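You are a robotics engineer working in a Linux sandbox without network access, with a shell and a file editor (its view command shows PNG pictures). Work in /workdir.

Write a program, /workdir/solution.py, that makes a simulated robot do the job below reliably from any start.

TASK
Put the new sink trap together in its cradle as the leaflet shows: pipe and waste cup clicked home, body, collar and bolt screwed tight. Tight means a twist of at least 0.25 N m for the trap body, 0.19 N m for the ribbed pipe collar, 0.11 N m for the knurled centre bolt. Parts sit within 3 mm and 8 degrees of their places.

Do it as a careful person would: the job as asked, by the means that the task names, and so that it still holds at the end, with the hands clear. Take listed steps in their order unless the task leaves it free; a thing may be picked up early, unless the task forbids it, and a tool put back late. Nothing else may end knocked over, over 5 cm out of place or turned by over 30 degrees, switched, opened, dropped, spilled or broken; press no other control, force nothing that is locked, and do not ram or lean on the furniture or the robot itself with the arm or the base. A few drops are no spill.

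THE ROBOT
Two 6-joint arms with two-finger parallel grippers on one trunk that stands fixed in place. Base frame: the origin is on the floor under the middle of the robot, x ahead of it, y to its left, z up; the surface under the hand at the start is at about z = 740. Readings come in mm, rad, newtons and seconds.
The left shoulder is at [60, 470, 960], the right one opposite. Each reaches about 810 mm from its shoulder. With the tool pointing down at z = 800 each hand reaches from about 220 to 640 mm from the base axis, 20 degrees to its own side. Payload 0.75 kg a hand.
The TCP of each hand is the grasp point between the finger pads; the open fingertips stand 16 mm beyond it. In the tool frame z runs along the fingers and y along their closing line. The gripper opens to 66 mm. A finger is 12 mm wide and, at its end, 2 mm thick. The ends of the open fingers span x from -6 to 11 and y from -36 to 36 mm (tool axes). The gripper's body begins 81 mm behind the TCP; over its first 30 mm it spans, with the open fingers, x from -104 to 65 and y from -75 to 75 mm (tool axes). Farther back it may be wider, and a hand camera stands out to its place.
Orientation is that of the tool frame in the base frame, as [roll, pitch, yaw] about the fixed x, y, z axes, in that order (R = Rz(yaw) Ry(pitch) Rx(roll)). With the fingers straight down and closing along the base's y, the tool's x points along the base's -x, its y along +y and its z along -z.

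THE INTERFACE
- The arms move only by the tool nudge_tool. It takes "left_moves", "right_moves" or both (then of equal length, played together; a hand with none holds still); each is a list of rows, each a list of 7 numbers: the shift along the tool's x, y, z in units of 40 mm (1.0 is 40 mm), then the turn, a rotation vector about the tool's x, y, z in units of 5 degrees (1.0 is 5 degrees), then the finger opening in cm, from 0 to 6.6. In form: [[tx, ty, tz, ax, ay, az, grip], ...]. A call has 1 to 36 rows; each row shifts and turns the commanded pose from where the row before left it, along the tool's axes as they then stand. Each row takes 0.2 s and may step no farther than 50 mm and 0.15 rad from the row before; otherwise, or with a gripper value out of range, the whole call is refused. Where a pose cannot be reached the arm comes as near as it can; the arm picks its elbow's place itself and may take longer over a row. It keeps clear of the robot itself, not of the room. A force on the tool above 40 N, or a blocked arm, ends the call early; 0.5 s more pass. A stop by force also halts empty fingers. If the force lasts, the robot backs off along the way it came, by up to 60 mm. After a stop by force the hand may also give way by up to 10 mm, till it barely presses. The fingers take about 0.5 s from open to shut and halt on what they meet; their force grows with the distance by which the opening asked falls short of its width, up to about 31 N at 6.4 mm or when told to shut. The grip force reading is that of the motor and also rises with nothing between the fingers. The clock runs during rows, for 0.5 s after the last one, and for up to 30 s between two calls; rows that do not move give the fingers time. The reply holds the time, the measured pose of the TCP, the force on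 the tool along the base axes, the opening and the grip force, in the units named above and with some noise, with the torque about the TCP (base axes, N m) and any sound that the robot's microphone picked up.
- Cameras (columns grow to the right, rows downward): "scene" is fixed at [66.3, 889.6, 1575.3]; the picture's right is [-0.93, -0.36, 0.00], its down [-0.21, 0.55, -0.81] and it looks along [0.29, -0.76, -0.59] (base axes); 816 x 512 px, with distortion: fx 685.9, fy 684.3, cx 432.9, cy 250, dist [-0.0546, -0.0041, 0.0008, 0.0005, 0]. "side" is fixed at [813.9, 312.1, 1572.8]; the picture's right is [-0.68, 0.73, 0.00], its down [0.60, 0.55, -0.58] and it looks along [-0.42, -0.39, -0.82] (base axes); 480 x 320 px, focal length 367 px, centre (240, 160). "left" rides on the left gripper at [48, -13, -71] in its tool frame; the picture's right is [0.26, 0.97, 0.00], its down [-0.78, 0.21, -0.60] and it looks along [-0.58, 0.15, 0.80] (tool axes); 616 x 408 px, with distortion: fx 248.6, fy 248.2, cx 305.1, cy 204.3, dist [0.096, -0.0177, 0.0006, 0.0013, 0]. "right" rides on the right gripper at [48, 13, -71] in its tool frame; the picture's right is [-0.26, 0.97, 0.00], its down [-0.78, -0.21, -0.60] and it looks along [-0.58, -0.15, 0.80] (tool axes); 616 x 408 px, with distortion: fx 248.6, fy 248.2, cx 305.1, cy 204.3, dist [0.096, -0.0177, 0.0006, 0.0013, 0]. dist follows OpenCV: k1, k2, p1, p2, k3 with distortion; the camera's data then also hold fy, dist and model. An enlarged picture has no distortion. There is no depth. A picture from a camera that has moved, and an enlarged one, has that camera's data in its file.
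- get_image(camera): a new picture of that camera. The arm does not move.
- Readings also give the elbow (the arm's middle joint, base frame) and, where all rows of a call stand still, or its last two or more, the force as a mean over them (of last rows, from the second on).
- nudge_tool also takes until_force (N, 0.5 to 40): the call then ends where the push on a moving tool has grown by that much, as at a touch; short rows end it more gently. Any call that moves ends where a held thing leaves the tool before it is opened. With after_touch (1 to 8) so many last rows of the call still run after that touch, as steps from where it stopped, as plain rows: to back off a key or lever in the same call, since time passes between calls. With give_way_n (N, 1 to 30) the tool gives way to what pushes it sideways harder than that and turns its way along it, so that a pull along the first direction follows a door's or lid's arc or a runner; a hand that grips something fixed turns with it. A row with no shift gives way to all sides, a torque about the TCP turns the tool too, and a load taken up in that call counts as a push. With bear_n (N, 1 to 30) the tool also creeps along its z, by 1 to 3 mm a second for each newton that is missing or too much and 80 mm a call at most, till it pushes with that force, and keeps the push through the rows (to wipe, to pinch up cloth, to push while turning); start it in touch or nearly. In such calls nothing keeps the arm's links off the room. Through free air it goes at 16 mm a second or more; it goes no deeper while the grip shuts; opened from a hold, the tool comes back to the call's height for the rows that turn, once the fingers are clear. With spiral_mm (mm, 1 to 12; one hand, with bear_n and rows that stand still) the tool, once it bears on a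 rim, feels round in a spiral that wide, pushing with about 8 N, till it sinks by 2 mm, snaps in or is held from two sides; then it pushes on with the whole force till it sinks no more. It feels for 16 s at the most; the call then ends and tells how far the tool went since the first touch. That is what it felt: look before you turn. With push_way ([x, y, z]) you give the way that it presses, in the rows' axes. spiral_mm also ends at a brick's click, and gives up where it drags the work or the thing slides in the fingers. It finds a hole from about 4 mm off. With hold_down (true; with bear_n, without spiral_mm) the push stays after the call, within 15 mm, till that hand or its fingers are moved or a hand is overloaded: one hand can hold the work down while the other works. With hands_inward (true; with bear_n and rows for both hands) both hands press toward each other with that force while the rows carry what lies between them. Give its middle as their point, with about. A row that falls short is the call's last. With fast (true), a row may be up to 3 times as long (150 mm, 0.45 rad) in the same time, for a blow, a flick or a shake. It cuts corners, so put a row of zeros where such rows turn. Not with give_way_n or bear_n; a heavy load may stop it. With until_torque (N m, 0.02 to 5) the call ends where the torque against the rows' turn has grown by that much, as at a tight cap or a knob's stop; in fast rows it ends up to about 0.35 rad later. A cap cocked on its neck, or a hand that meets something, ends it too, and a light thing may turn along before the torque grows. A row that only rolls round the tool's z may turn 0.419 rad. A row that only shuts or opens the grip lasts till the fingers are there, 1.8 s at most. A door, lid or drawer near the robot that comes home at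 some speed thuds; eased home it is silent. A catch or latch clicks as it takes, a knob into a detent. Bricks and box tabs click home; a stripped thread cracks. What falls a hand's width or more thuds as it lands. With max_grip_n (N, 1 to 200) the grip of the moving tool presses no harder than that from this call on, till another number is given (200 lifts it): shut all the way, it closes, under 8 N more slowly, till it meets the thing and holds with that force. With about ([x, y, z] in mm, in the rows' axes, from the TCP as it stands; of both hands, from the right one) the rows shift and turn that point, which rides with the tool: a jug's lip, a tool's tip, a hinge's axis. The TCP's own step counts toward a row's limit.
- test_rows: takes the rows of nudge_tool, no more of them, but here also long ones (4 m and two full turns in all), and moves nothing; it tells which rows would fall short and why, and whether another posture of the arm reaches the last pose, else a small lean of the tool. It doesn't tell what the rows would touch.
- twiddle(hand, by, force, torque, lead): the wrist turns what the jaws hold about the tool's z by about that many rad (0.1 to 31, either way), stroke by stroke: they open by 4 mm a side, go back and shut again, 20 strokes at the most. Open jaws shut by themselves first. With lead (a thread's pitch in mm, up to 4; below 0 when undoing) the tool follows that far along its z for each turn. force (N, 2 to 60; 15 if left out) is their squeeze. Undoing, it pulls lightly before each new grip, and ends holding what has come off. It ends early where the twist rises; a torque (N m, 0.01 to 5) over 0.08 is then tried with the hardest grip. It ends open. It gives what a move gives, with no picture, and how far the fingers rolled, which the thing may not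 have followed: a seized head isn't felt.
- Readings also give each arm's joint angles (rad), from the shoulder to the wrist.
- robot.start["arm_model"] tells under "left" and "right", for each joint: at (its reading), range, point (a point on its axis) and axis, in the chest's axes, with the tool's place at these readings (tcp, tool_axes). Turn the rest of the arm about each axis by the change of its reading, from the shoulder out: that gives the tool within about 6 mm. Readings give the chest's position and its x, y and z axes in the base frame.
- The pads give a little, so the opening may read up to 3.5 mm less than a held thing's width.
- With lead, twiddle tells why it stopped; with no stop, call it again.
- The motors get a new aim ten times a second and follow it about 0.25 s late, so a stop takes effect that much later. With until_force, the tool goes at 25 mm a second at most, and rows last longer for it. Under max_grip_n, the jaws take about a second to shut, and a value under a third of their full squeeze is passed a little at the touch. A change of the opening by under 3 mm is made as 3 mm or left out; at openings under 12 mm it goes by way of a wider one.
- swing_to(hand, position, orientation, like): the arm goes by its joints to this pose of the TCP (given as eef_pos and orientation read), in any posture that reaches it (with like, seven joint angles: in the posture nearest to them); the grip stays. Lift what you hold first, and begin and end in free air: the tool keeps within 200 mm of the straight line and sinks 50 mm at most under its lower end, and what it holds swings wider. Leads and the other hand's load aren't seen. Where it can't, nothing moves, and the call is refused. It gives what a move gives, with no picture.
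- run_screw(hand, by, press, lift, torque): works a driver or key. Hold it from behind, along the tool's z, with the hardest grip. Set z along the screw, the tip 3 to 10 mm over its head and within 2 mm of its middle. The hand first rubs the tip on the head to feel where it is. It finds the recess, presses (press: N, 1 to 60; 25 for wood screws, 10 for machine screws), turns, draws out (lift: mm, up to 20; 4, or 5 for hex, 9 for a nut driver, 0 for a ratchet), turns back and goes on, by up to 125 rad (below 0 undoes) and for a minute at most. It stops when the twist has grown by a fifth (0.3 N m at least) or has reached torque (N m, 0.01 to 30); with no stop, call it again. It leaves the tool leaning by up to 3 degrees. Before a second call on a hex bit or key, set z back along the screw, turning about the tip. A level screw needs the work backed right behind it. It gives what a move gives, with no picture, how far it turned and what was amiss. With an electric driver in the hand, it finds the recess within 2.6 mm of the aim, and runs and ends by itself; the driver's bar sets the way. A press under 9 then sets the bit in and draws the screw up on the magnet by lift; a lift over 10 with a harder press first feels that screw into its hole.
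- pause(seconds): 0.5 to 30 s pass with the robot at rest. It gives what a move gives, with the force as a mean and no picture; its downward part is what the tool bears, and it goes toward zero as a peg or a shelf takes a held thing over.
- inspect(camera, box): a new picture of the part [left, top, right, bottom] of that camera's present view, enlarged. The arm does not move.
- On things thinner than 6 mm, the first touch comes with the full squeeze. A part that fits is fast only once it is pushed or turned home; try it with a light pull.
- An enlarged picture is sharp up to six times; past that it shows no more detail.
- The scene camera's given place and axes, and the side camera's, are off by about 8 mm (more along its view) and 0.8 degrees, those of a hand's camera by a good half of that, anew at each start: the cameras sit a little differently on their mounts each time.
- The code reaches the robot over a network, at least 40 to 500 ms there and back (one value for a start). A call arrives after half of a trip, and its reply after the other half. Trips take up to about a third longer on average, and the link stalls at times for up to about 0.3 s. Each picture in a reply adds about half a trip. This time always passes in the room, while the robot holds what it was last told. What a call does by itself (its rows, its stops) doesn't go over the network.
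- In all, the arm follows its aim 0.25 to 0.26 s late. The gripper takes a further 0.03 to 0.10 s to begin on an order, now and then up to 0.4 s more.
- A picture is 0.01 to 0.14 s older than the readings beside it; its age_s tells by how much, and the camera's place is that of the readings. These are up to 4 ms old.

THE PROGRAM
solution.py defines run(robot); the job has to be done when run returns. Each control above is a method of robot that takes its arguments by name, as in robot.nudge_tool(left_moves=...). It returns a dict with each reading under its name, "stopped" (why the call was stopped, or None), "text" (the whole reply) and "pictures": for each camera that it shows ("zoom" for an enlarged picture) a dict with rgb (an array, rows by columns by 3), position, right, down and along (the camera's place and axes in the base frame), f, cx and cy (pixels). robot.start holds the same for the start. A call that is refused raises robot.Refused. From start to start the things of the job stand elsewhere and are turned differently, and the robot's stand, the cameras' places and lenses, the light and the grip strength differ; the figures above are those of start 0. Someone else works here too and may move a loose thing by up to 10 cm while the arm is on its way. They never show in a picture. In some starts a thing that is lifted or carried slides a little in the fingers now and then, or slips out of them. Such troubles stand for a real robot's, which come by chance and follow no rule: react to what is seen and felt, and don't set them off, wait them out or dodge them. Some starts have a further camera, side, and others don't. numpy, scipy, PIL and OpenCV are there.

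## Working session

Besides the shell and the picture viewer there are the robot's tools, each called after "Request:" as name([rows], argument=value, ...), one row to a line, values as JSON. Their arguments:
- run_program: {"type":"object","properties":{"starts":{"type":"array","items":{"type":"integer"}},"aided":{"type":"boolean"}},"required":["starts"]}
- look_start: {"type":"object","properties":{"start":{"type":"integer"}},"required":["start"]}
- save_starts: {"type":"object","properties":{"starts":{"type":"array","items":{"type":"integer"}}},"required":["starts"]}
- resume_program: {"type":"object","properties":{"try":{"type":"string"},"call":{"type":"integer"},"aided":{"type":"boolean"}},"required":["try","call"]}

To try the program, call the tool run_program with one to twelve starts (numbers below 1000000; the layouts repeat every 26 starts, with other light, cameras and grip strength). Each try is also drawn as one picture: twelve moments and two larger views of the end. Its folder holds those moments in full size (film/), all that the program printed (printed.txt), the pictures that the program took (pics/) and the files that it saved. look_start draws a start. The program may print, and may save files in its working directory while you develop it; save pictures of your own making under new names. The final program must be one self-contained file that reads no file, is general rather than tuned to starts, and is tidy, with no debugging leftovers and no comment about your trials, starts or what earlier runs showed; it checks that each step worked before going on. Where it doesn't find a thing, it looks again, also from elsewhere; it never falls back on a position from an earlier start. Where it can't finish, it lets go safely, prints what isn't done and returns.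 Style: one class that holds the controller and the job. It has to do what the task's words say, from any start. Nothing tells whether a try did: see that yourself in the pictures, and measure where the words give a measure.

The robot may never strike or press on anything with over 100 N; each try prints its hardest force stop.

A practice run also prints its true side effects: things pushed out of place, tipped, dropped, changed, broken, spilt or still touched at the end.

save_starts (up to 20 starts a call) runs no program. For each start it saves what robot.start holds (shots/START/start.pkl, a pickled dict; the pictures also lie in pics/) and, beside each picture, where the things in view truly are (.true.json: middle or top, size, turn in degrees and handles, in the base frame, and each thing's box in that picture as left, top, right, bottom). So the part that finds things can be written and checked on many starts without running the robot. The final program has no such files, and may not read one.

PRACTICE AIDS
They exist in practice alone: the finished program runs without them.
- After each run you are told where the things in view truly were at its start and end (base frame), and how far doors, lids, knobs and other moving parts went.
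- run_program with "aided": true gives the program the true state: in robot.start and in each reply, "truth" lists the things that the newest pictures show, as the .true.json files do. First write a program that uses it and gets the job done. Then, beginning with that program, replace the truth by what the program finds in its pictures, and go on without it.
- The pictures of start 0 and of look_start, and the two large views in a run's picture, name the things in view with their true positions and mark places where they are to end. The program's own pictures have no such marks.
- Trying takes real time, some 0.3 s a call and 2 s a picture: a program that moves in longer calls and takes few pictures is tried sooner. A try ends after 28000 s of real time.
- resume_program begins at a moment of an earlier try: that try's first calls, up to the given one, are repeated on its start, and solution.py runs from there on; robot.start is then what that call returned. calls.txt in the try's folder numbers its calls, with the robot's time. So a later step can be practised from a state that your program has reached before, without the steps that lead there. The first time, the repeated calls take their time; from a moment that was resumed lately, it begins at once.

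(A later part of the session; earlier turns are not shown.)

```bash
cd /workdir; cat src/e_arm.py src/f_control.py
```

```text
# ---------------------------------------------------------------- the arms

HANDS = ('left', 'right')
OTHER = {'left': 'right', 'right': 'left'}
SHOULDERS = {'left': pose((60, 470, 960)), 'right': pose((60, -470, 960))}
JOINT_SIGNS = {'left': np.array([-1, 1, 1, -1, 1, -1]), 'right': np.ones(6)}
JOINTS = (((0, 0, 0), Z), ((0, 0, 0), Y), ((60, 0, 300), Y), ((0, 0, 300), Z), ((0, 0, 0), Y), ((0, 0, 0), Z))
UPPER_ARM, CRANK, FOREARM, WRIST = np.hypot(60, 300), np.arctan2(60, 300), 300.0, 199.8
# The limits keep the elbow from stretching out and the wrist from straightening, where the arm loses its way.
LOWEST = np.array([-2.2, -1.6, CRANK + 0.27, -2.95, 0.17, -2.95])
HIGHEST = np.array([2.2, 1.2, 2.9, 2.95, 2.1, 2.95])
STIFFNESS = np.array([43, 265, 227, 10.4, 37, 10.4])  # N m / rad
OPEN = 66.0
# What speaks against setting a part down on its way, and from where on a plan counts as hard.
DETOUR, HARD = 3.0, 11.0


def links(q):
    """The frames of the six joints and of the tool, from the shoulder."""
    frames = [np.eye(4)]
    for (offset, axis), angles in zip(JOINTS, np.moveaxis(q, -1, 0)):
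        frames.append(frames[-1] @ pose(offset) @ spun(axis, angles))
    return frames[1:] + [frames[-1] @ pose(WRIST * Z)]


def postures(tools):
    """The joint angles for poses of the tool given from the shoulder. What is too far gets a stretched elbow."""
    wrist = tools[..., :3, 3] - WRIST * tools[..., :3, 2]
    span = np.minimum(norm(wrist), UPPER_ARM + FOREARM)
    slope = np.arctan2(norm(wrist[..., :2]), wrist[..., 2])
    upper, lower = (np.arccos(np.clip((a * a + span * span - b * b) / (2 * a * span), -1, 1))
                    for a, b in ((UPPER_ARM, FOREARM), (FOREARM, UPPER_ARM)))
    rest = spun(Y, -slope - lower) @ spun(Z, -heading(wrist)) @ tools
    return np.stack([heading(wrist), slope - upper - CRANK, upper + lower + CRANK, heading(rest[..., :3, 2]),
                     lean(rest), np.arctan2(rest[..., 2, 1], -rest[..., 2, 0])], -1)


def leeway(q):
    """How far the joint nearest to its limit is from it."""
    return np.minimum(q - LOWEST, HIGHEST - q).min(-1)


def slack(q, sides):
    """How far a joint's aim lies from its angle: the sag under the arm's weight, and the friction that the joint
    has to overcome toward the side (-1 to 1) to which it is moving."""
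    frames = links(q)
    elbow, wrist, tool = (norm(frames[i][..., :2, 3]) * np.sign(np.cos(heading(frames[i][..., :3, 3]) - q[..., 0]))
                          for i in (2, 4, 6))
    load = (7.6 * elbow + 8.3 * wrist + 3.75 * tool) / 1000
    sag, friction = np.zeros_like(q), np.ones_like(q) * (2.7, 8.0, 6.5, 2.5, 2.7, 2.5)
    sag[..., 1], sag[..., 2] = -5.5 - 2.85 * load, -6
    friction[..., 1] += 1.6 * load
    return (sag + friction * sides) / 1000


def tool_axes(azimuth, tilt):
    """The tool pointing down, tilted toward an azimuth, with its camera on the lower side."""
    return spun(Z, azimuth) @ spun(Y, np.pi - np.asarray(tilt))


PARKED = {hand: pose((280, side * 400, 1030)) @ tool_axes(0, 0.1) for hand, side in zip(HANDS, (1, -1))}


def hand_balls(hand, gap):
    """Balls (x, y, z, radius) that cover the hand, in the tool's frame; the fingers come first."""
    balls = []
    for z, radius in ((15, 1), (10, 1.6), (3, 2.6), (-6, 3.8), (-18, 5.5), (-32, 8), (-50, 10), (-68, 10)):
        back = 16 - max(z, -50)
        for x, side in itertools.product((-2.5 - 0.34 * back + radius, 8.5 + 0.3 * back - radius), (1, -1)):
            balls.append((x, side * (gap / 2 + 0.06 * back + radius), z, radius))
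    side = -1 if hand == 'left' else 1
    balls += [(0, y, z, 21) for y in np.linspace(-58, 58, 6) for z in (-93, -109)]
    balls += [(53, 14 * side, -79, 15), (33, 10 * side, -95, 12), (0, 0, -125, 31), (0, 0, -165, 35), (0, 0, -200, 38),
              (-50, 0, -125, 22), (-82, 0, -120, 33)]
    return np.array(balls)


def hand_solids(hand, gap):
    """What of the hand can get in a camera's way, in the tool's frame."""
    def section(side, z, x0, x1, y0, y1):
        return [(x, side * (gap / 2 + y), z) for x, y in ((x0, y0), (x1, y0), (x1, y1), (x0, y1))]
    solids = [prism(section(side, -75, -34, 32, 6, 38), section(side, 16.5, -2.4, 8.6, 0, 2.4), BLACK) for side in (1, -1)]
    return solids + [block((-20, -78, -105), (20, 78, -75), BLACK), block((-32, -32, -230), (32, 32, -105), BLACK),
                     block((-115, -25, -155), (-32, 25, -90), BLACK), block((20, -28, -105), (68, 28, -76), BLACK)]


UPPER_ARM_SOLID, FOREARM_SOLID = [block((-35, -35, -30), (70, 35, 340), BLACK)], [block((-35, -35, -30), (35, 35, 320), BLACK)]


def outer_points(solids):
    """Points round the outer corners of lathes."""
    circle = np.linspace(0, 2 * np.pi, 10, endpoint=False)
    points = []
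    for solid in solids:
        outer = (solid.normals[:, 0] > 0.3) & (norm(solid.sides) > 1.3)
        heights = {(r, z) for start, side in zip(solid.corners[outer], solid.sides[outer])
                   for r, z in start + np.linspace(0, 1, int(norm(side) / 30) + 2)[:, None] * side}
        points += [carry(solid.at, np.c_[r * np.cos(circle), r * np.sin(circle), z + 0 * circle]) for r, z in heights]
    return np.concatenate(points)


def clearance(balls, solids, far=60.0):
    """How far each ball (x, y, z, radius) is from the nearest solid; far at the most."""
    flat = balls.reshape(-1, 4)
    result = np.full(len(flat), far)
    for solid in solids:
        near = norm(flat[:, :3] - carry(solid.at, solid.middle)) - flat[:, 3] < solid.radius + result
        points = carry(inverse(solid.at), flat[near, :3])
        if solid.planes is not None:
            away = (points @ solid.normals.T - solid.planes).max(1)
        else:
            offsets = np.c_[norm(points[:, :2]), points[:, 2]][:, None] - solid.corners
            share = np.clip((offsets * solid.sides).sum(-1) / (solid.sides ** 2).sum(-1), 0, 1)
            below = offsets[..., 1] < 0
            leftward = offsets[..., 1] * solid.sides[:, 0] > offsets[..., 0] * solid.sides[:, 1]
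            inside = ((below != np.roll(below, -1, 1)) & (leftward != below)).sum(1) % 2
            away = norm(offsets - share[..., None] * solid.sides).min(1) * (1 - 2 * inside)
        result[near] = np.minimum(result[near], away - flat[near, 3])
    return result.reshape(balls.shape[:-1])


def balls_at(poses, balls):
    """Balls given in a frame, at each of its poses."""
    places = balls[:, :3] @ np.swapaxes(poses[..., :3, :3], -1, -2) + poses[..., None, :3, 3]
    return np.concatenate([places, np.broadcast_to(balls[:, 3:], places.shape[:-1] + (1,))], -1)


# ---------------------------------------------------------------- the controller and the job

class Setback(Exception):
    """A step didn't go as it should."""


class TrapFitter:
    """Puts the trap together. One Kalman filter holds where the parts and cameras are and how each arm's true pose
    differs from its readings; every picture feeds it. The parts that are in their places make up the 'trap'."""

    def __init__(self, robot):
        self.robot, self.reply = robot, robot.start
        self.cameras = [name for name in robot.start['pictures'] if name not in HANDS]
        self.gains = {name: white_balance(picture) for name, picture in robot.start['pictures'].items()}
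        self.first_views = {name: make_view(picture, self.gains[name]) for name, picture in robot.start['pictures'].items()}
        self.arms = {hand: Record(q=None, aim=None, sides=np.zeros(6), offsets=np.zeros(6), opening=OPEN, gap=OPEN,
                                  held=None) for hand in HANDS}
        self.solids = dict(SHAPES, board=BOARD, trap=BOWL)
        names = [(hand, piece) for hand in HANDS for piece in ('base', 'joints', 'tip')] + self.cameras + list(self.solids)
        self.slots = {name: slice(6 * i, 6 * i + 6) for i, name in enumerate(names)}
        self.doubt = np.zeros((6 * len(names), 6 * len(names)))
        self.frames, self.done, self.clicks, self.failed_grips = {}, [], 0, []
        self.random = np.random.default_rng(0)
        self.take_in(robot.start)
        for hand, arm in self.arms.items():
            arm.aim = arm.q + slack(arm.q, 0)
            arm.given_mount = inverse(self.read_pose(hand)) @ self.first_views[hand].given
            arm.mount = self.true_mount(self.first_views[hand], arm)
            self.assume((hand, 'base'), SHOULDERS[hand], freedom((3, 3, 4), 0.5, 0.5))
            self.assume((hand, 'joints'), np.eye(4), np.diag((1, 0.7, 0.7, 2.6, 2.2, 2.6)) * DEG)
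            self.assume((hand, 'tip'), np.eye(4), freedom(0.7, 0.5, 0.3))
        for camera in self.cameras:
            self.assume(camera, self.first_views[camera].given, freedom((8, 8, 15), 0.9, 0.9))
        for camera, view in self.first_views.items():
            self.label(view, camera)

    # -------- readings

    def read_pose(self, hand):
        axes = Rotation.from_euler('xyz', self.reply[hand + '_orientation']).as_matrix()
        return pose(self.reply[hand + '_eef_pos'], axes)

    def take_in(self, reply):
        """Keep a reply's readings. The joint angles are coarse, so the tool's pose sharpens them."""
        self.reply = reply
        sounds = reply.get('text', '').partition('heard:')[2].partition('\n')[0]
        self.clicks += sounds.count('snap') - sounds.count('pop')
        for hand, arm in self.arms.items():
            q = np.delete(reply[hand + '_joint angles'], 2) * JOINT_SIGNS[hand]
            tool = SHOULDERS[hand] @ links(q)[6]
            weight = np.repeat((1 / 0.1, 1 / 0.0015), 3)
            slopes = self.joint_leverage(SHOULDERS[hand], q, tool[:3, 3]) * weight[:, None]
            miss = difference(tool, self.read_pose(hand)) * weight
            q = q + np.linalg.solve(slopes.T @ slopes + np.eye(6) / 0.001 ** 2, slopes.T @ miss)
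            if arm.q is not None:
                tip = self.slots[hand, 'tip']
                self.doubt[tip, tip] += freedom(0.3, 0.06, 0.06) ** 2 * min(1, norm(q - arm.q) / 0.5)
            arm.q, arm.gap = q, reply[hand + '_finger_gap']

    # -------- what is known of the arms and the things

    @staticmethod
    def true_mount(view, arm):
        """Where a hand's camera truly sits, from how it sees the open fingers."""
        view.pose = arm.given_mount
        found = fit(fingers(arm.gap), np.eye(4), [view], freedom(4.5, 0.35, 0.35))
        return inverse(found.pose) @ arm.given_mount

    @staticmethod
    def joint_leverage(base, q, about):
        return np.array([leverage(base @ frame, about)[:, 3:] @ axis for frame, (_, axis) in zip(links(q), JOINTS)]).T

    def assume(self, name, frame, loose):
        """Start afresh on something's pose, with so much freedom along its own axes."""
        slot = self.slots[name]
        self.frames[name] = frame
        self.doubt[slot], self.doubt[:, slot] = 0, 0
        self.doubt[slot, slot] = loose @ loose.T

    def tool(self, hand, q=None):
        """The tool's true pose, now or at other joint readings."""
        arm = self.arms[hand]
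        return self.frames[hand, 'base'] @ links((arm.q if q is None else q) + arm.offsets)[6] @ self.frames[hand, 'tip']

    def posture(self, hand, tools):
        """The joint readings at which the tool truly has these poses."""
        from_shoulder = inverse(self.frames[hand, 'base']) @ tools @ inverse(self.frames[hand, 'tip'])
        return postures(from_shoulder) - self.arms[hand].offsets

    def holder(self, name):
        return next((hand for hand, arm in self.arms.items() if arm.held == name), None)

    def where(self, name):
        hand = self.holder(name)
        return self.tool(hand) @ self.frames[name] if hand else self.frames[name]

    def things(self, but=()):
        """The trap and the other parts whose places are known."""
        return [name for name in self.solids if name in self.frames and name not in ('board', *but)]

    def corners(self, name):
        return carry(self.where(name), outer_points(self.solids[name]))

    def loosen(self, name, shift, tilt, spin=0.0):
        """Allow for a thing having moved by about so many mm and degrees."""
        slot = self.slots[name]
        self.doubt[slot, slot] += freedom(shift, tilt, spin) ** 2

    def loosen_board(self, shift):
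        """Allow for the board having slid by about so many mm, with all that lies on it."""
        slopes = np.zeros((len(self.doubt), 6))
        for name in ['board'] + self.things():
            if not self.holder(name):
                slopes[self.slots[name]] = inverse(leverage(self.frames[name], self.frames['board'][:3, 3]))
        slopes = slopes @ freedom((shift, shift, 0), 0, 0.15 * shift)
        self.doubt += slopes @ slopes.T

    def arm_slopes(self, hand, q, about):
        """How a point fixed to the hand depends on the filter's unknowns."""
        slopes, base = np.zeros((6, len(self.doubt))), self.frames[hand, 'base']
        slopes[:, self.slots[hand, 'base']] = leverage(base, about)
        slopes[:, self.slots[hand, 'joints']] = self.joint_leverage(base, q + self.arms[hand].offsets, about)
        slopes[:, self.slots[hand, 'tip']] = leverage(self.tool(hand, q), about)
        return slopes

    def slopes(self, name, view, about):
        """How a thing's pose as a view sees it depends on the filter's unknowns."""
        slopes = np.zeros((6, len(self.doubt)))
        if view.camera in HANDS:
            slopes -= self.arm_slopes(view.camera, view.q[view.camera], about)
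        else:
            slopes[:, self.slots[view.camera]] -= leverage(self.frames[view.camera], about)
        slopes[:, self.slots[name]] += leverage(self.seen_at(name, view), about)
        hand = self.holder(name)
        if hand:
            slopes += self.arm_slopes(hand, view.q[hand], about)
        return slopes

    def seen_at(self, name, view):
        hand = self.holder(name)
        return self.tool(hand, view.q[hand]) @ self.frames[name] if hand else self.frames[name]

    def amend(self, change):
        for name, slot in self.slots.items():
            if name[1:] == ('joints',):
                self.arms[name[0]].offsets += change[slot]
            elif name in self.frames:
                self.frames[name] = self.frames[name] @ pose(change[slot][:3], turn(change[slot][3:]))

    # -------- looking

    def label(self, view, camera):
        """Note with a view how the arms stood when it was taken."""
        view.camera = camera
        view.q = {hand: arm.q for hand, arm in self.arms.items()}
        view.gaps = {hand: arm.gap for hand, arm in self.arms.items()}
        if camera in HANDS:
            tool = inverse(SHOULDERS[camera]) @ view.given @ inverse(self.arms[camera].given_mount)
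            view.q[camera] = postures(tool)
        return self.orient(view)

    def orient(self, view):
        """Give a view its camera's pose as best known now."""
        camera = view.camera
        view.pose = self.tool(camera, view.q[camera]) @ self.arms[camera].mount if camera in HANDS else self.frames[camera]
        return view

    def look(self, camera, points=None, border=10):
        """A new picture; with points, enlarged to what lies within a border (mm) round them."""
        whole = Record(**vars(self.first_views[camera]))
        whole.q = {hand: arm.q for hand, arm in self.arms.items()}
        self.orient(whole)
        box = None
        if points is not None and in_picture(whole, points).any():
            pixels = project(whole, points[(points - whole.pose[:3, 3]) @ whole.pose[:3, 2] > 10])
            margin = border / pixel_size(whole, points.mean(0))
            low, high = np.maximum(pixels.min(0) - margin, 0), np.minimum(pixels.max(0) + margin, whole.size)
            half = whole.size * np.clip(((high - low) / whole.size).max(), 1 / 6, 1) / 2
            middle = np.clip((low + high) / 2, half, whole.size - half)
            if half[0] < 0.42 * whole.size[0]:
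                box = [int(value) for value in (*(middle - half), *(middle + half))]
        reply = self.robot.inspect(camera=camera, box=box) if box else self.robot.get_image(camera=camera)
        return self.label(make_view(reply['pictures']['zoom' if box else camera], self.gains[camera]), camera)

    def arm_solids(self, hand, q, gap):
        """An arm in a posture: the fingers, the rest of the hand, the upper arm and the forearm."""
        frames = [self.frames[hand, 'base'] @ frame for frame in links(q + self.arms[hand].offsets)]
        return placed(hand_solids(hand, gap), self.tool(hand, q)) + placed(UPPER_ARM_SOLID, frames[1]) \
            + placed(FOREARM_SOLID, frames[2])

    def in_the_way(self, view, name):
        """What can hide a thing in a view."""
        solids = placed(FITTINGS, self.frames['board'])
        for hand in HANDS:
            solids += self.arm_solids(hand, view.q[hand], view.gaps[hand])[:2 if hand == view.camera else None]
        for other in self.things(but=[name]):
            solids += placed(self.solids[other], self.seen_at(other, view))
        return solids

    def compare(self, view, name):
        """Fit a thing to a view within what the filter allows."""
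        solids, at, others = self.solids[name], self.seen_at(name, self.orient(view)), self.in_the_way(view, name)
        points = outline(placed(solids, at), view, 8, others).points
        about = points.mean(0) if len(points) else at[:3, 3]
        slopes = self.slopes(name, view, about)
        depth = np.r_[0.003 * (about - view.pose[:3, 3]), 0, 0, 0]
        floor = freedom(0.06 + 0.3 * pixel_size(view, about), *[0.06 if name == 'board' else 0.25] * 2) ** 2
        prior = slopes @ self.doubt @ slopes.T + floor + np.outer(depth, depth)
        found = fit(solids, at, [view], np.linalg.cholesky(prior), carry(inverse(at), about), others)
        found.prior, found.gain = prior, self.doubt @ slopes.T @ np.linalg.inv(prior)
        return found

    def see(self, view, name, least=0.45):
        """Whether a view shows a thing about where it is believed to be; if so, the filter learns from that."""
        found = self.compare(view, name)
        if found.score < least - 0.1 * (name in MIRRORING) or found.count < 25 or found.strain > 40:
            return False
        self.amend(found.gain @ found.change)
        self.doubt -= found.gain @ (found.prior - found.spread) @ found.gain.T
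        self.doubt = (self.doubt + self.doubt.T) / 2
        return True

    # -------- moving

    def play(self, hand, aims, **options):
        """Send the motors through these aims. True if nothing stopped them."""
        arm = self.arms[hand]
        stations = [links(arm.aim)[6]]
        for goal in links(aims)[6]:
            change = difference(stations[-1], goal)
            count = int(max(norm(change[:3]) / 45, norm(change[3:]) / 0.14)) + 1
            stations += [moved(stations[-1], change * k / count, stations[-1][:3, 3]) for k in range(1, count + 1)]
        steps = inverse(np.array(stations[:-1])) @ np.array(stations[1:])
        rows = [[*(step[:3, 3] / 40), *(turn_vector(step) / (5 * DEG)), arm.opening / 10] for step in steps]
        for chunk in np.array_split(np.array(rows), -(-len(rows) // 36)):
            self.take_in(self.robot.nudge_tool(**{hand + '_moves': chunk.tolist()}, **options))
            if self.reply['stopped']:
                arm.aim, arm.sides = arm.q + slack(arm.q, 0), np.zeros(6)
                return False
        arm.aim = aims[-1]
        return True

    def follow(self, hand, path, rest=1, relax=False, **options):
        """Lead the joints through free air along a path, with their sag and friction made up for. Relaxed, they
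        then stay where they are; otherwise they go on precisely, but creep."""
        arm = self.arms[hand]
        path = np.concatenate([path] + [path[-1:]] * (rest + 2 * relax))
        sides = []
        for step in np.diff(path, axis=0, prepend=[arm.q]):
            arm.sides = np.clip(arm.sides + step / 0.0005, -1, 1)
            sides.append(arm.sides)
        if relax:
            arm.sides = sides[-1] = np.zeros(6)
        if not self.play(hand, path + slack(path, np.array(sides)), **options):
            return False
        arm.aim = arm.q + slack(arm.q, arm.sides)
        return np.abs(arm.q - path[-1]).max() < 0.1

    def bear(self, hand, tools, presses, **options):
        """Lead the tool through poses while it presses straight down with so many newtons at each."""
        arm, aims, last = self.arms[hand], [], self.arms[hand].q
        for q, press in zip(self.posture(hand, tools), presses + np.zeros(len(tools))):
            grip = carry(self.tool(hand, q), (3, 0, 8))
            lever = self.joint_leverage(self.frames[hand, 'base'], q + arm.offsets, grip)[2] / 1000
            arm.sides, last = np.clip(arm.sides + (q - last) / 0.002, -1, 1), q
            aims.append(q + slack(q, arm.sides) - press * lever / STIFFNESS)
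        return self.play(hand, np.array(aims), **options)

    def glide(self, hand, goal, step=10.0, **options):
        """Go straight to a pose, by so many mm a row."""
        path = self.posture(hand, straight(self.tool(hand), goal, step))
        if leeway(path).min() < -0.12:
            raise Setback('a pose is out of reach')
        return self.follow(hand, path, **options)

    def steer(self, hand, shift):
        """Shift the tool by a little. The joints' friction is made up for by degrees, so that nothing overshoots."""
        arm = self.arms[hand]
        step = self.posture(hand, shifted(self.tool(hand), shift)) - arm.q
        before, arm.sides = arm.sides, np.clip(arm.sides + step / 0.0015, -1, 1)
        if not self.play(hand, (arm.aim + step + slack(arm.q, arm.sides) - slack(arm.q, before))[None]):
            raise Setback('the hand was held up')

    def settle(self, hand, goal, within=1.2):
        """Close in on a pose till the tool is there within so many mm; whether it came that near, or nearly."""
        for _ in range(9):
            miss = goal[:3, 3] - self.tool(hand)[:3, 3]
            if norm(miss) < within:
                break
            self.steer(hand, 0.7 * miss / max(1, norm(miss) / 3))
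        return norm(goal[:3, 3] - self.tool(hand)[:3, 3]) < 2 * within

    def lower(self, hand, point, goal, gate):
        """Bring a point that rides with the tool down to a goal in short steps, pressing lightly at the most. It waits
        to be lined up before it passes the gate, a height above the goal. Returns by how much it fell short."""
        pressed, miss = 0.0, carry(self.tool(hand), point) - goal
        for count in range(30):
            lined_up = norm(miss[:2]) < 0.45 + 0.02 * count or miss[2] < gate - 1
            if pressed > 7 or (lined_up and abs(miss[2]) < 0.6) or (gate > 0 and miss[2] < 0):
                break
            if miss[2] > gate + 2 or not lined_up:
                down = np.clip(0.6 * (miss[2] - gate - min(gate + 0.3, 1.2)), -0.8 * (gate == 0), 3)
            else:
                down = min(miss[2] * 0.8, 1.5 if miss[2] > gate - 3 else 4)
            self.steer(hand, np.r_[-0.65 * miss[:2] / max(1, norm(miss[:2]) / 2), -down])
            height, miss = miss[2], carry(self.tool(hand), point) - goal
            pressed = max(0.0, pressed + down - (height - miss[2]))
        return miss[2]

    def set_fingers(self, hand, opening, force=200):
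        arm = self.arms[hand]
        arm.opening = float(np.clip(opening, 0, OPEN))
        self.play(hand, arm.aim[None], max_grip_n=force)

    # -------- keeping clear

    def obstacles(self, but=()):
        solids = placed(BOARD + FITTINGS + SURROUNDINGS, self.frames['board'])
        for name in self.things(but):
            if not self.holder(name):
                solids += placed(self.solids[name], self.frames[name])
        return solids

    def arm_balls(self, hand, q, gap=None, load=True):
        """Balls that cover the hand, what it holds and the forearm, at each of some postures."""
        arm = self.arms[hand]
        balls = hand_balls(hand, arm.gap if gap is None else gap)
        if arm.held and load:
            points = carry(self.frames[arm.held], outer_points(SHAPES[arm.held]))
            balls = np.r_[balls, np.c_[points, np.ones(len(points))]]
        forearm = self.frames[hand, 'base'] @ links(q + arm.offsets)[2]
        return np.concatenate([balls_at(self.tool(hand, q), balls),
                               balls_at(forearm, np.array([(0, 0, z, 36) for z in range(0, 300, 55)]))], -2)

    def room(self, hand, q):
        """How far each of the arm's balls is from the things, and lastly the arm from the other, at some postures."""
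        balls = self.arm_balls(hand, q)
        other = self.arm_balls(OTHER[hand], self.arms[OTHER[hand]].q)
        large, other = balls[:, balls[0, :, 3] > 3, None], other[other[:, 3] > 3]
        apart = norm(large[..., :3] - other[:, :3]) - large[..., 3] - other[:, 3] - 25
        return np.c_[clearance(balls, self.obstacles()), apart.min((-1, -2))]

    def awkwardness(self, hand, tools, gap, solids, least):
        """What speaks against each of some poses of the tool; infinite where it is out of reach or hits a solid."""
        q = self.posture(hand, tools)
        costs = np.full(q.shape[:-1], np.inf)
        within = leeway(q) > 0
        if within.any():
            q = q[within]
            balls = self.arm_balls(hand, q, gap, load=False)
            gaps = clearance(balls, solids, 26.0) - 0.2 * balls[..., 3] - least
            strain = np.maximum(0.45 - np.minimum(q - LOWEST, HIGHEST - q), 0)
            costs[within] = np.where(gaps.min(1) > 0, 0, np.inf) + 0.05 * (np.exp(-gaps / 4) * (4 + balls[..., 3])).sum(1) \
                + 8 * (strain ** 2).sum(1) + 0.04 * q[:, 3] ** 2 + 0.04 * q[:, 5] ** 2
        return costs

    def way_via(self, hand, corners, ends):
        """The way through some postures, and how clear it is, given the room at its ends: 0 is well clear of
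        everything, and -1 only just."""
        pieces = [corners[:1]]
        for a, b in zip(corners, corners[1:]):
            places = links(np.linspace(a, b, 12))[6][:, :3, 3]
            count = np.ceil(max(norm(np.diff(places, axis=0)).sum() / 26, np.abs(b - a).max() / 0.1))
            pieces.append(np.linspace(a, b, int(count) + 1)[1:])
        path = np.concatenate(pieces)
        places = self.tool(hand, path)[:, None, :3, 3]
        wanted = np.minimum(30, np.minimum(*(ends[k] + 0.2 * norm(places - places[k]) for k in (0, -1))))
        spare = ((self.room(hand, path) - wanted) / (4 + 0.45 * np.maximum(wanted, 0))).min(1)[min(1, len(path) - 1):]
        return Record(path=path[-len(spare):], corners=corners, spare=spare.min(),
                      cost=(np.minimum(spare, 0) ** 2).sum() + 0.02 * len(path))

    def way_to(self, hand, goal, apart):
        """A short and clear way to a pose that should lie so far apart from the other arm. Ways that rise at their
        ends are tried first; if none of them will do, the clearest is bent at random till it does."""
        start, end = self.arms[hand].q, self.posture(hand, goal)
        ends = self.room(hand, np.array([start, end]))
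        ends[1, -1] = max(ends[1, -1], apart)

        def raised(q, up, back):
            tool = self.tool(hand, q)
            inward = unit((SHOULDERS[hand][:3, 3] - tool[:3, 3]) * (1, 1, 0))
            return np.clip(self.posture(hand, shifted(tool, up * Z + back * inward)), LOWEST, HIGHEST) if up else q

        lifts = ((0, 0), (50, 0), (100, 0), (170, 20), (250, 50), (60, 100), (160, 150), (280, 180))
        routes = [np.array([start, raised(start, *a), raised(end, *b), end]) for a in lifts for b in lifts]
        ways = []
        for corners in sorted(routes, key=lambda corners: norm(np.diff(self.tool(hand, corners)[:, :3, 3], axis=0)).sum()):
            ways.append(self.way_via(hand, corners, ends))
            if ways[-1].spare > -0.1:
                return ways[-1]
        best = max(ways, key=lambda way: way.spare)
        bent = self.way_via(hand, np.r_[[start], best.path[np.arange(1, 4) * len(best.path) // 4], [end]], ends)
        for _ in range(200):
            if max(best.spare, bent.spare) > -0.5:
                break
            corners, k = bent.corners.copy(), self.random.integers(1, 4)
            corners[k] = np.clip(corners[k] + self.random.normal(size=6) * self.random.uniform(0.02, 0.15), LOWEST, HIGHEST)
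            bent = min(bent, self.way_via(hand, corners, ends), key=lambda way: way.cost)
        return max(best, bent, key=lambda way: way.spare)

    def reach(self, hand, goal, make_way=True, **options):
        """Go to a pose if there is a clear way to it; the other arm may have to make way."""
        way, other = self.way_to(hand, goal, 15 * make_way), OTHER[hand]
        if make_way and way.spare < -0.1 and norm(self.tool(other)[:3, 3] - PARKED[other][:3, 3]) > 20:
            self.reach(other, PARKED[other], make_way=False, relax=True)
            way = self.way_to(hand, goal, 0)
        if way.spare > -1 and not self.follow(hand, way.path, **options):
            raise Setback('the arm was held up on its way')
        return way.spare > -1

    def travel(self, hand, goal, **options):
        if not self.reach(hand, goal, **options):
            raise Setback('there is no free way for the arm')
```

```bash
cd /workdir; cat src/g_job.py src/h_plan.py
```

```text
    # -------- finding things

    def face(self, hand, point, distance, steepness, solids=(), make_way=True):
        """Bring a hand's camera to where it sees a point clear of the fingers, from about so far and so steeply."""
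        azimuths, steep, far = np.meshgrid(AZIMUTHS, steepness + np.arange(-20, 21, 10) * DEG, (1, 0.8, 1.25))
        axes = tool_axes(azimuths, np.pi / 2 - steep - (9 if steepness > 30 * DEG else 16) * DEG)
        sight = np.stack([np.cos(azimuths) * np.cos(steep), np.sin(azimuths) * np.cos(steep), -np.sin(steep)], -1)
        tools = shifted(axes, point - distance * far[..., None] * sight - (axes @ self.arms[hand].mount)[..., :3, 3])
        costs = self.awkwardness(hand, tools, OPEN, self.obstacles() + list(solids), least=8) + 10 * np.log(far) ** 2 \
            + 8 * (steep - steepness) ** 2 + wrap(azimuths - heading(point - SHOULDERS[hand][:3, 3])) ** 2
        self.arms[hand].opening = OPEN
        return any(self.reach(hand, tools.reshape(-1, 4, 4)[k], make_way, relax=True)
                   for k in np.argsort(costs, None)[:40:10] if np.isfinite(costs.flat[k]))

    def find_board(self):
        """Find the board by its colour, and from it and the bowl how the cameras truly stand."""
        views = [self.first_views[camera] for camera in self.cameras]
        self.assume('board', teal_board(views), freedom((25, 25, 0), 0, 2))
        self.solids['board'] = BOARD + BOWL
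        if not any([self.see(view, 'board', 0.5) for view in views + [self.first_views[hand] for hand in HANDS]]):
            raise Setback('the board is not in sight')

    def find_bowl(self, views):
        self.solids['board'] = BOARD
        self.assume('trap', self.frames['board'], freedom((1.5, 1.5, 0.1), 0.2))
        board, trap = self.slots['board'], self.slots['trap']
        self.doubt[trap] += self.doubt[board]
        self.doubt[:, trap] += self.doubt[:, board]
        if not any([self.see(view, 'trap') for view in views if in_picture(view, self.frames['trap'][:3, 3], 40)]):
            raise Setback('the bowl is not in its cradle')

    def view_of(self, place, reach, steepness=65 * DEG):
        """A picture of what lies within a reach (mm) of a place, by the nearer of the free hands that can."""
        for hand in sorted(HANDS, key=lambda hand: norm(place - SHOULDERS[hand][:3, 3])):
            if not self.arms[hand].held and self.face(hand, place, 160 + 2.2 * reach, steepness):
                return [self.look(hand, place + SQUARE * reach, 15)]
        return []

    def overview(self, steepness):
        """Pictures that show the board and the table round it, piece by piece."""
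        views = []
        for side in (1, -1):
            for x, y in ((-215, 110), (-70, 110), (75, 110), (75, 320), (-70, 320), (-215, 320)):
                for view in self.view_of(carry(self.frames['board'], (x, y * side, 20)), 110, steepness - 0.001 * x):
                    self.see(self.look(view.camera) if x == -70 else view, 'board')
                    views.append(view)
        return views

    def level_at(self, name, place):
        """The height of what a part would stand on at a place."""
        local = carry(inverse(self.frames['board']), place)[:2]
        if name in RAILS and norm(local - RAILS[name][:2]) < 12:
            return BOARD_Z + RAIL_HEIGHT
        return BOARD_Z if ((local > BOARD_LOW[:2]) & (local < BOARD_HIGH[:2])).all() else TABLE_Z

    def try_out(self, name, at, views):
        """Fit a part to the first view from a rough pose, standing level if that suits as well, and rate it in all."""
        spin = 10 * (name == 'body')
        if spin:
            rated = [scan(SHAPES[name], view, at @ spun(Z, AZIMUTHS[::2]), 5) for view in views]
            at = rated[0][np.argmax(np.sum([[score for score, *_ in row] for row in rated if row], 0))][1]
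        self.assume(name, at, freedom(4, 12, spin))
        found, loose = self.compare(views[0], name), freedom(1.5, 3, spin / 2)
        if lean(found.pose) < 35 * DEG:
            middle = carry(found.pose, SHAPES[name][0].middle)
            level = self.level_at(name, middle)
            foot = ground(views[0], project(views[0], middle), level + SHAPES[name][0].middle[2])[0]
            standing = freedom((2, 2, 0.1), 0.1, spin / 2)
            self.assume(name, pose((*foot[:2], level), turn(heading(found.pose[:3, 0]) * Z)), standing)
            upright = self.compare(views[0], name)
            if upright.score > found.score - 0.05:
                found, loose = upright, standing
        self.assume(name, found.pose, loose)
        fits = [found] + [self.compare(view, name) for view in views[1:]]
        counts = np.array([fit_.seen for fit_ in fits])
        score = counts @ [fit_.score for fit_ in fits] / max(counts.sum(), 0.8)
        if abs(self.corners(name)[:, 2].min() - BOARD_Z) > 18:
            score = 0
        del self.frames[name]
        return Record(score=score, pose=found.pose, loose=loose, views=views)

    def make_out(self, name, views, spots):
        """The trial that suits the views best, of a part in any attitude at any free place near some spots."""
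        self.frames.pop(name, None)
        solid, trials = SHAPES[name][0], [Record(score=0.0)]
        taken = [piece for other in self.things() for piece in placed(self.solids[other], self.where(other))]
        middles = [carry(piece.at, piece.middle) for piece in taken]

        def likeliest(finds, count):
            chosen = []
            for _, at, view in sorted(finds, key=lambda find: -find[0]):
                middle = carry(at, solid.middle)
                sight = np.c_[middle + np.outer((-15, 0, 15), unit(view.pose[:3, 3] - middle)), np.zeros(3)]
                if len(chosen) < count and clearance(sight, taken).min() > 9 and \
                        all(norm(middle - other) > 25 for other in middles) and \
                        all(norm(middle - other[0]) > 40 for other in chosen):
                    chosen.append((middle, at, view))
            return chosen

        def sure(middle, at, view):
            further = [other for other in views if other is not view and in_picture(other, middle, 40)]
            further.sort(key=lambda other: unit(middle - other.pose[:3, 3]) @ unit(middle - view.pose[:3, 3]))
            trials.append(self.try_out(name, at, [view] + further[:2]))
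            return trials[-1].score > PARTS[name].clear

        places = likeliest([find for view in views for find in scan(
            [solid], view, pose(spots[in_picture(self.orient(view), spots, -150)]), 45)], 7)
        if not any(sure(*place) for place in places[:3]):
            for tilts, (_, at, view) in itertools.product(((10, 40), (65, 105), (150, 180)), places):
                if any(sure(*place) for place in likeliest(
                        scan([solid], view, shifted(attitudes(solid, *tilts), at[:3, 3]), 20 + 0.3 * tilts[0]), 1)):
                    break
        return max(trials, key=lambda trial: trial.score)

    def recognise(self, name, views, spots):
        """Whether the views show a part near one of the spots; a doubtful find gets a closer look."""
        trial = self.make_out(name, views, spots)
        if 0.4 < trial.score < PARTS[name].clear:
            middle = carry(trial.pose, SHAPES[name][0].middle)
            closer = [view for steepness in (65, 40) for view in self.view_of(middle, 55, steepness * DEG)]
            trial = self.make_out(name, closer, np.array([[*middle[:2], BOARD_Z]]))
        if trial.score < PARTS[name].clear - 0.14:
            return False
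        if name in REVERSIBLE and lean(trial.pose) > 90 * DEG:
            trial.pose = trial.pose @ turned(np.eye(4), np.pi * X, SHAPES[name][0].middle)
        self.assume(name, trial.pose, trial.loose)
        for view in trial.views:
            self.see(view, name)
        return True

    def survey(self, names):
        """Search the whole table for some parts, from other angles if need be."""
        spots = np.stack(np.meshgrid(np.arange(-240, 160, 90), np.arange(-450, 451, 90), 0), -1).reshape(-1, 3)
        for steepness in (62, 48, 72):
            views = self.overview(steepness * DEG)
            if 'trap' not in self.frames:
                self.find_bowl(views)
            names = [name for name in names if not self.recognise(name, views, carry(self.frames['board'], spots))]
            if not names:
                return

    def find(self, name):
        """Search for a part round where it was last, then everywhere."""
        if name in self.frames:
            place = np.r_[self.frames.pop(name)[:2, 3], BOARD_Z]
            spots = place + np.stack(np.meshgrid(*[(-90, 0, 90)] * 2, 0), -1).reshape(-1, 3)
            self.recognise(name, self.view_of(place, 130), spots)
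        if name not in self.frames:
            self.survey([name])

    # -------- planning

    @staticmethod
    def grips(name):
        """Poses of the tool that hold a part, in its frame, by kind and azimuth, and what speaks against each kind."""
        part = PARTS[name]
        if name in BY_THE_WALL:
            radius = SHAPES[name][0].corners[:, 0].mean()
            kinds = [(pose((0, side * radius, part.height + rise)) @ tool_axes(0, tilt) @ pose((-8, 0, -part.depth)),
                      2 * rise + 2 * tilt ** 2)
                     for side in (1, -1) for rise in (0, 1.3) for tilt in TILTS[(TILTS >= 0) & (TILTS < 1)]]
        else:
            kinds = [(pose(part.height * Z) @ tool_axes(0, tilt) @ pose(offset), cost + 0.5 * tilt ** 2) for tilt in TILTS
                     for offset, cost in (((-3, 0, -part.depth), 0), ((-3 - 3 * np.sign(tilt), 0, -14.5), 3))]
        poses, costs = map(np.array, zip(*kinds))
        return spun(Z, AZIMUTHS) @ poses[:, None], costs[:, None]

    @staticmethod
    def opening(name):
        return min(OPEN, PARTS[name].width + 14)

    @staticmethod
    def stand_off(tools, share=1.0):
        """Where the tool waits and looks before it closes in."""
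        return shifted(tools, 45 * share * unit(Z - tools[..., :3, 2]))

    @staticmethod
    def backed(tools, by):
        return tools @ pose(-by * Z)

    def on_axis(self, name, height):
        """A part's pose on the trap's axis, with its foot at a height; the body is turned as its thread begins."""
        trap = self.frames['trap']
        yaw = heading(self.frames['board'][:3, 0]) + (SPOUT - BODY_TURN) * (name == 'body')
        return pose(carry(trap, height * Z), turn(swing(Z, trap[:3, 2])) @ turn(yaw * Z))

    def trap_before(self, name):
        """The trap as it will stand when it is a part's turn."""
        solids = placed(BOWL, self.frames['trap'])
        for earlier in parts_before(name):
            solids += placed(SHAPES[earlier], self.on_axis(earlier, PARTS[earlier].seat))
        return solids

    def handling_costs(self, hand, name, at, grips, solids, rise=30, leniency=0):
        """What speaks against each of some grips for taking a part from a pose, or for leaving it there."""
        tools, own = at @ grips, placed(SHAPES[name], at)
        costs = np.where(tools[..., 2, 2] < -0.25, 0.0, np.inf)
        for poses, gap, things, least, weight in ((tools, self.opening(name), solids + own, 0.5, 0.5),
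                                                  (tools, PARTS[name].width, solids, -0.5, 0.3),
                                                  (shifted(tools, rise * Z), PARTS[name].width, solids, 0, 0.3),
                                                  (self.stand_off(tools), self.opening(name), solids + own, 2, 0.2)):
            left = np.isfinite(costs)
            costs[left] += weight * self.awkwardness(hand, poses[left], gap, things, least - leniency)
        return costs

    def fitting_costs(self, hand, name, grips, solids):
        part = PARTS[name]
        return 1.5 * self.handling_costs(hand, name, self.on_axis(name, part.drop + 1.5), grips, solids, part.entry - part.drop + 20)

    def stops(self, name):
        """Poses in which a part could be set down on the board, away from the other things."""
        board, now = self.frames['board'], self.where(name)
        local = np.stack(np.meshgrid(np.arange(-165, 70, 15), np.arange(-315, 316, 15), 0), -1).reshape(-1, 3)
        local = local[(local[:, 0] < -100) | (np.abs(local[:, 1]) > 170 + 0.7 * local[:, 0])]
        places = carry(board, local)
        things = [solid for other in self.things(but=[name]) for solid in placed(self.solids[other], self.where(other))]
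        spare = clearance(np.c_[places + 8 * Z, np.zeros(len(places))], things + placed(FITTINGS, board), 95.0)
        spots = []
        for k in np.argsort(0.04 * norm(local) - spare):
            if spare[k] > SHAPES[name][0].radius + 15 and all(norm(places[k] - spot) > 110 for spot in spots):
                spots.append(places[k])
        yaws = spun(Z, AZIMUTHS[::6])
        stops = [shifted(axes, spot) for spot in spots[:6] for axes in (yaws if name == 'body' else yaws[:1])]
        if lean(now) > (20 if self.holder(name) else 50) * DEG:
            middle = carry(now, SHAPES[name][0].middle)
            lying = shifted(now, -np.r_[middle[:2], self.corners(name)[:, 2].min()])
            stops += [shifted(axes @ lying, spot) for spot in spots[:4] for axes in yaws]
        return stops

    def plan(self, name, aside=False, ignored=(), ahead=False):
        """The best hand and grip to take a part with, now or ahead at its turn, and the pose in which to set it down
        first, if that is needed to get it to the trap or is asked for."""
        grips, kinds = self.grips(name)
        later = self.obstacles(['trap', name, *ignored]) + self.trap_before(name)
        now = later if ahead else self.obstacles([name, *ignored])

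        def either_way(costs):
            return costs if name == 'body' else costs.min(-1, keepdims=True)

        def carrying(first, second):
            return kinds + first + either_way(second)

        taking = np.array([self.handling_costs(hand, name, self.where(name), grips, now) for hand in HANDS])
        for hand, way in (entry[1:] for entry in self.failed_grips if entry[0] == name):
            taking[HANDS.index(hand)] += 2 * np.exp(-(norm(grips[..., :3, 2] - way) / 0.3) ** 2)
        fitting = np.array([self.fitting_costs(hand, name, grips, self.trap_before(name) if aside else later) for hand in HANDS])
        options = [(carrying(taking, fitting) + (np.inf if aside else 0), None)]
        if options[0][0].min() > 2 * DETOUR and np.isfinite(taking).any():
            stops = self.stops(name)
            there = [np.array([self.handling_costs(hand, name, stop, grips, later) for hand in HANDS]) for stop in stops]
            onward = [carrying(costs, fitting).min() for costs in there]
            for stop, costs, direct in zip(stops, there, onward):
                indirect = [carrying(costs, other).min() + DETOUR + rest for other, rest in zip(there, onward)]
                options.append((carrying(taking, costs) + DETOUR + min(direct, *indirect), stop))
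        costs, stop = min(options, key=lambda option: option[0].min())
        side, *index = np.unravel_index(costs.argmin(), costs.shape)
        return Record(cost=costs.min(), hand=HANDS[side], grip=grips[tuple(index)], stop=stop)

    def cup_holds(self, hand):
        """Poses from which a hand can keep the cup steady, each with what speaks against it and the room it takes."""
        holds = (spun(Z, AZIMUTHS[::2]) @ tool_axes(0, np.array([70, 82, 94])[:, None] * DEG)).reshape(-1, 4, 4) @ pose((-3, 0, -8))
        tools = self.on_axis(None, STEADYING) @ holds
        costs = sum(self.awkwardness(hand, self.backed(tools, by), OPEN, self.obstacles(), 0) for by in (0, 55)) / 4
        return [Record(pose=holds[k], cost=costs[k], solids=self.arm_solids(hand, self.posture(hand, tools[k]), OPEN))
                for k in np.argsort(costs)[:24] if np.isfinite(costs[k])]

    def sweep(self, hand, name, hold=None):
        """The grips, in their order, with which a hand best turns or presses a part on the trap's axis, perhaps while
        the other has a hold on the cup."""
        part, best = PARTS[name], Record(cost=np.inf, hand=hand, hold=hold)
        grips = self.grips(name)[0][np.flatnonzero((TILTS >= 0) & (TILTS < 1.1)) * 2]
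        solids = self.obstacles([name]) + (hold.solids if hold else [])
        costs = self.handling_costs(hand, name, self.on_axis(None, part.seat), grips, solids, part.rest - part.seat)
        for count in range(4, 9 if hold else 15) if part.pitch else (1,):
            worst = np.max([np.roll(costs, -k, 1) for k in range(count)], 0) - 3 * np.log(count) + (hold.cost if hold else 0)
            kind, first = np.unravel_index(worst.argmin(), worst.shape)
            if worst.min() < best.cost:
                best.cost, best.grips = worst.min(), grips[kind, (first + np.arange(count)[::-1]) % len(AZIMUTHS)]
        return best
```

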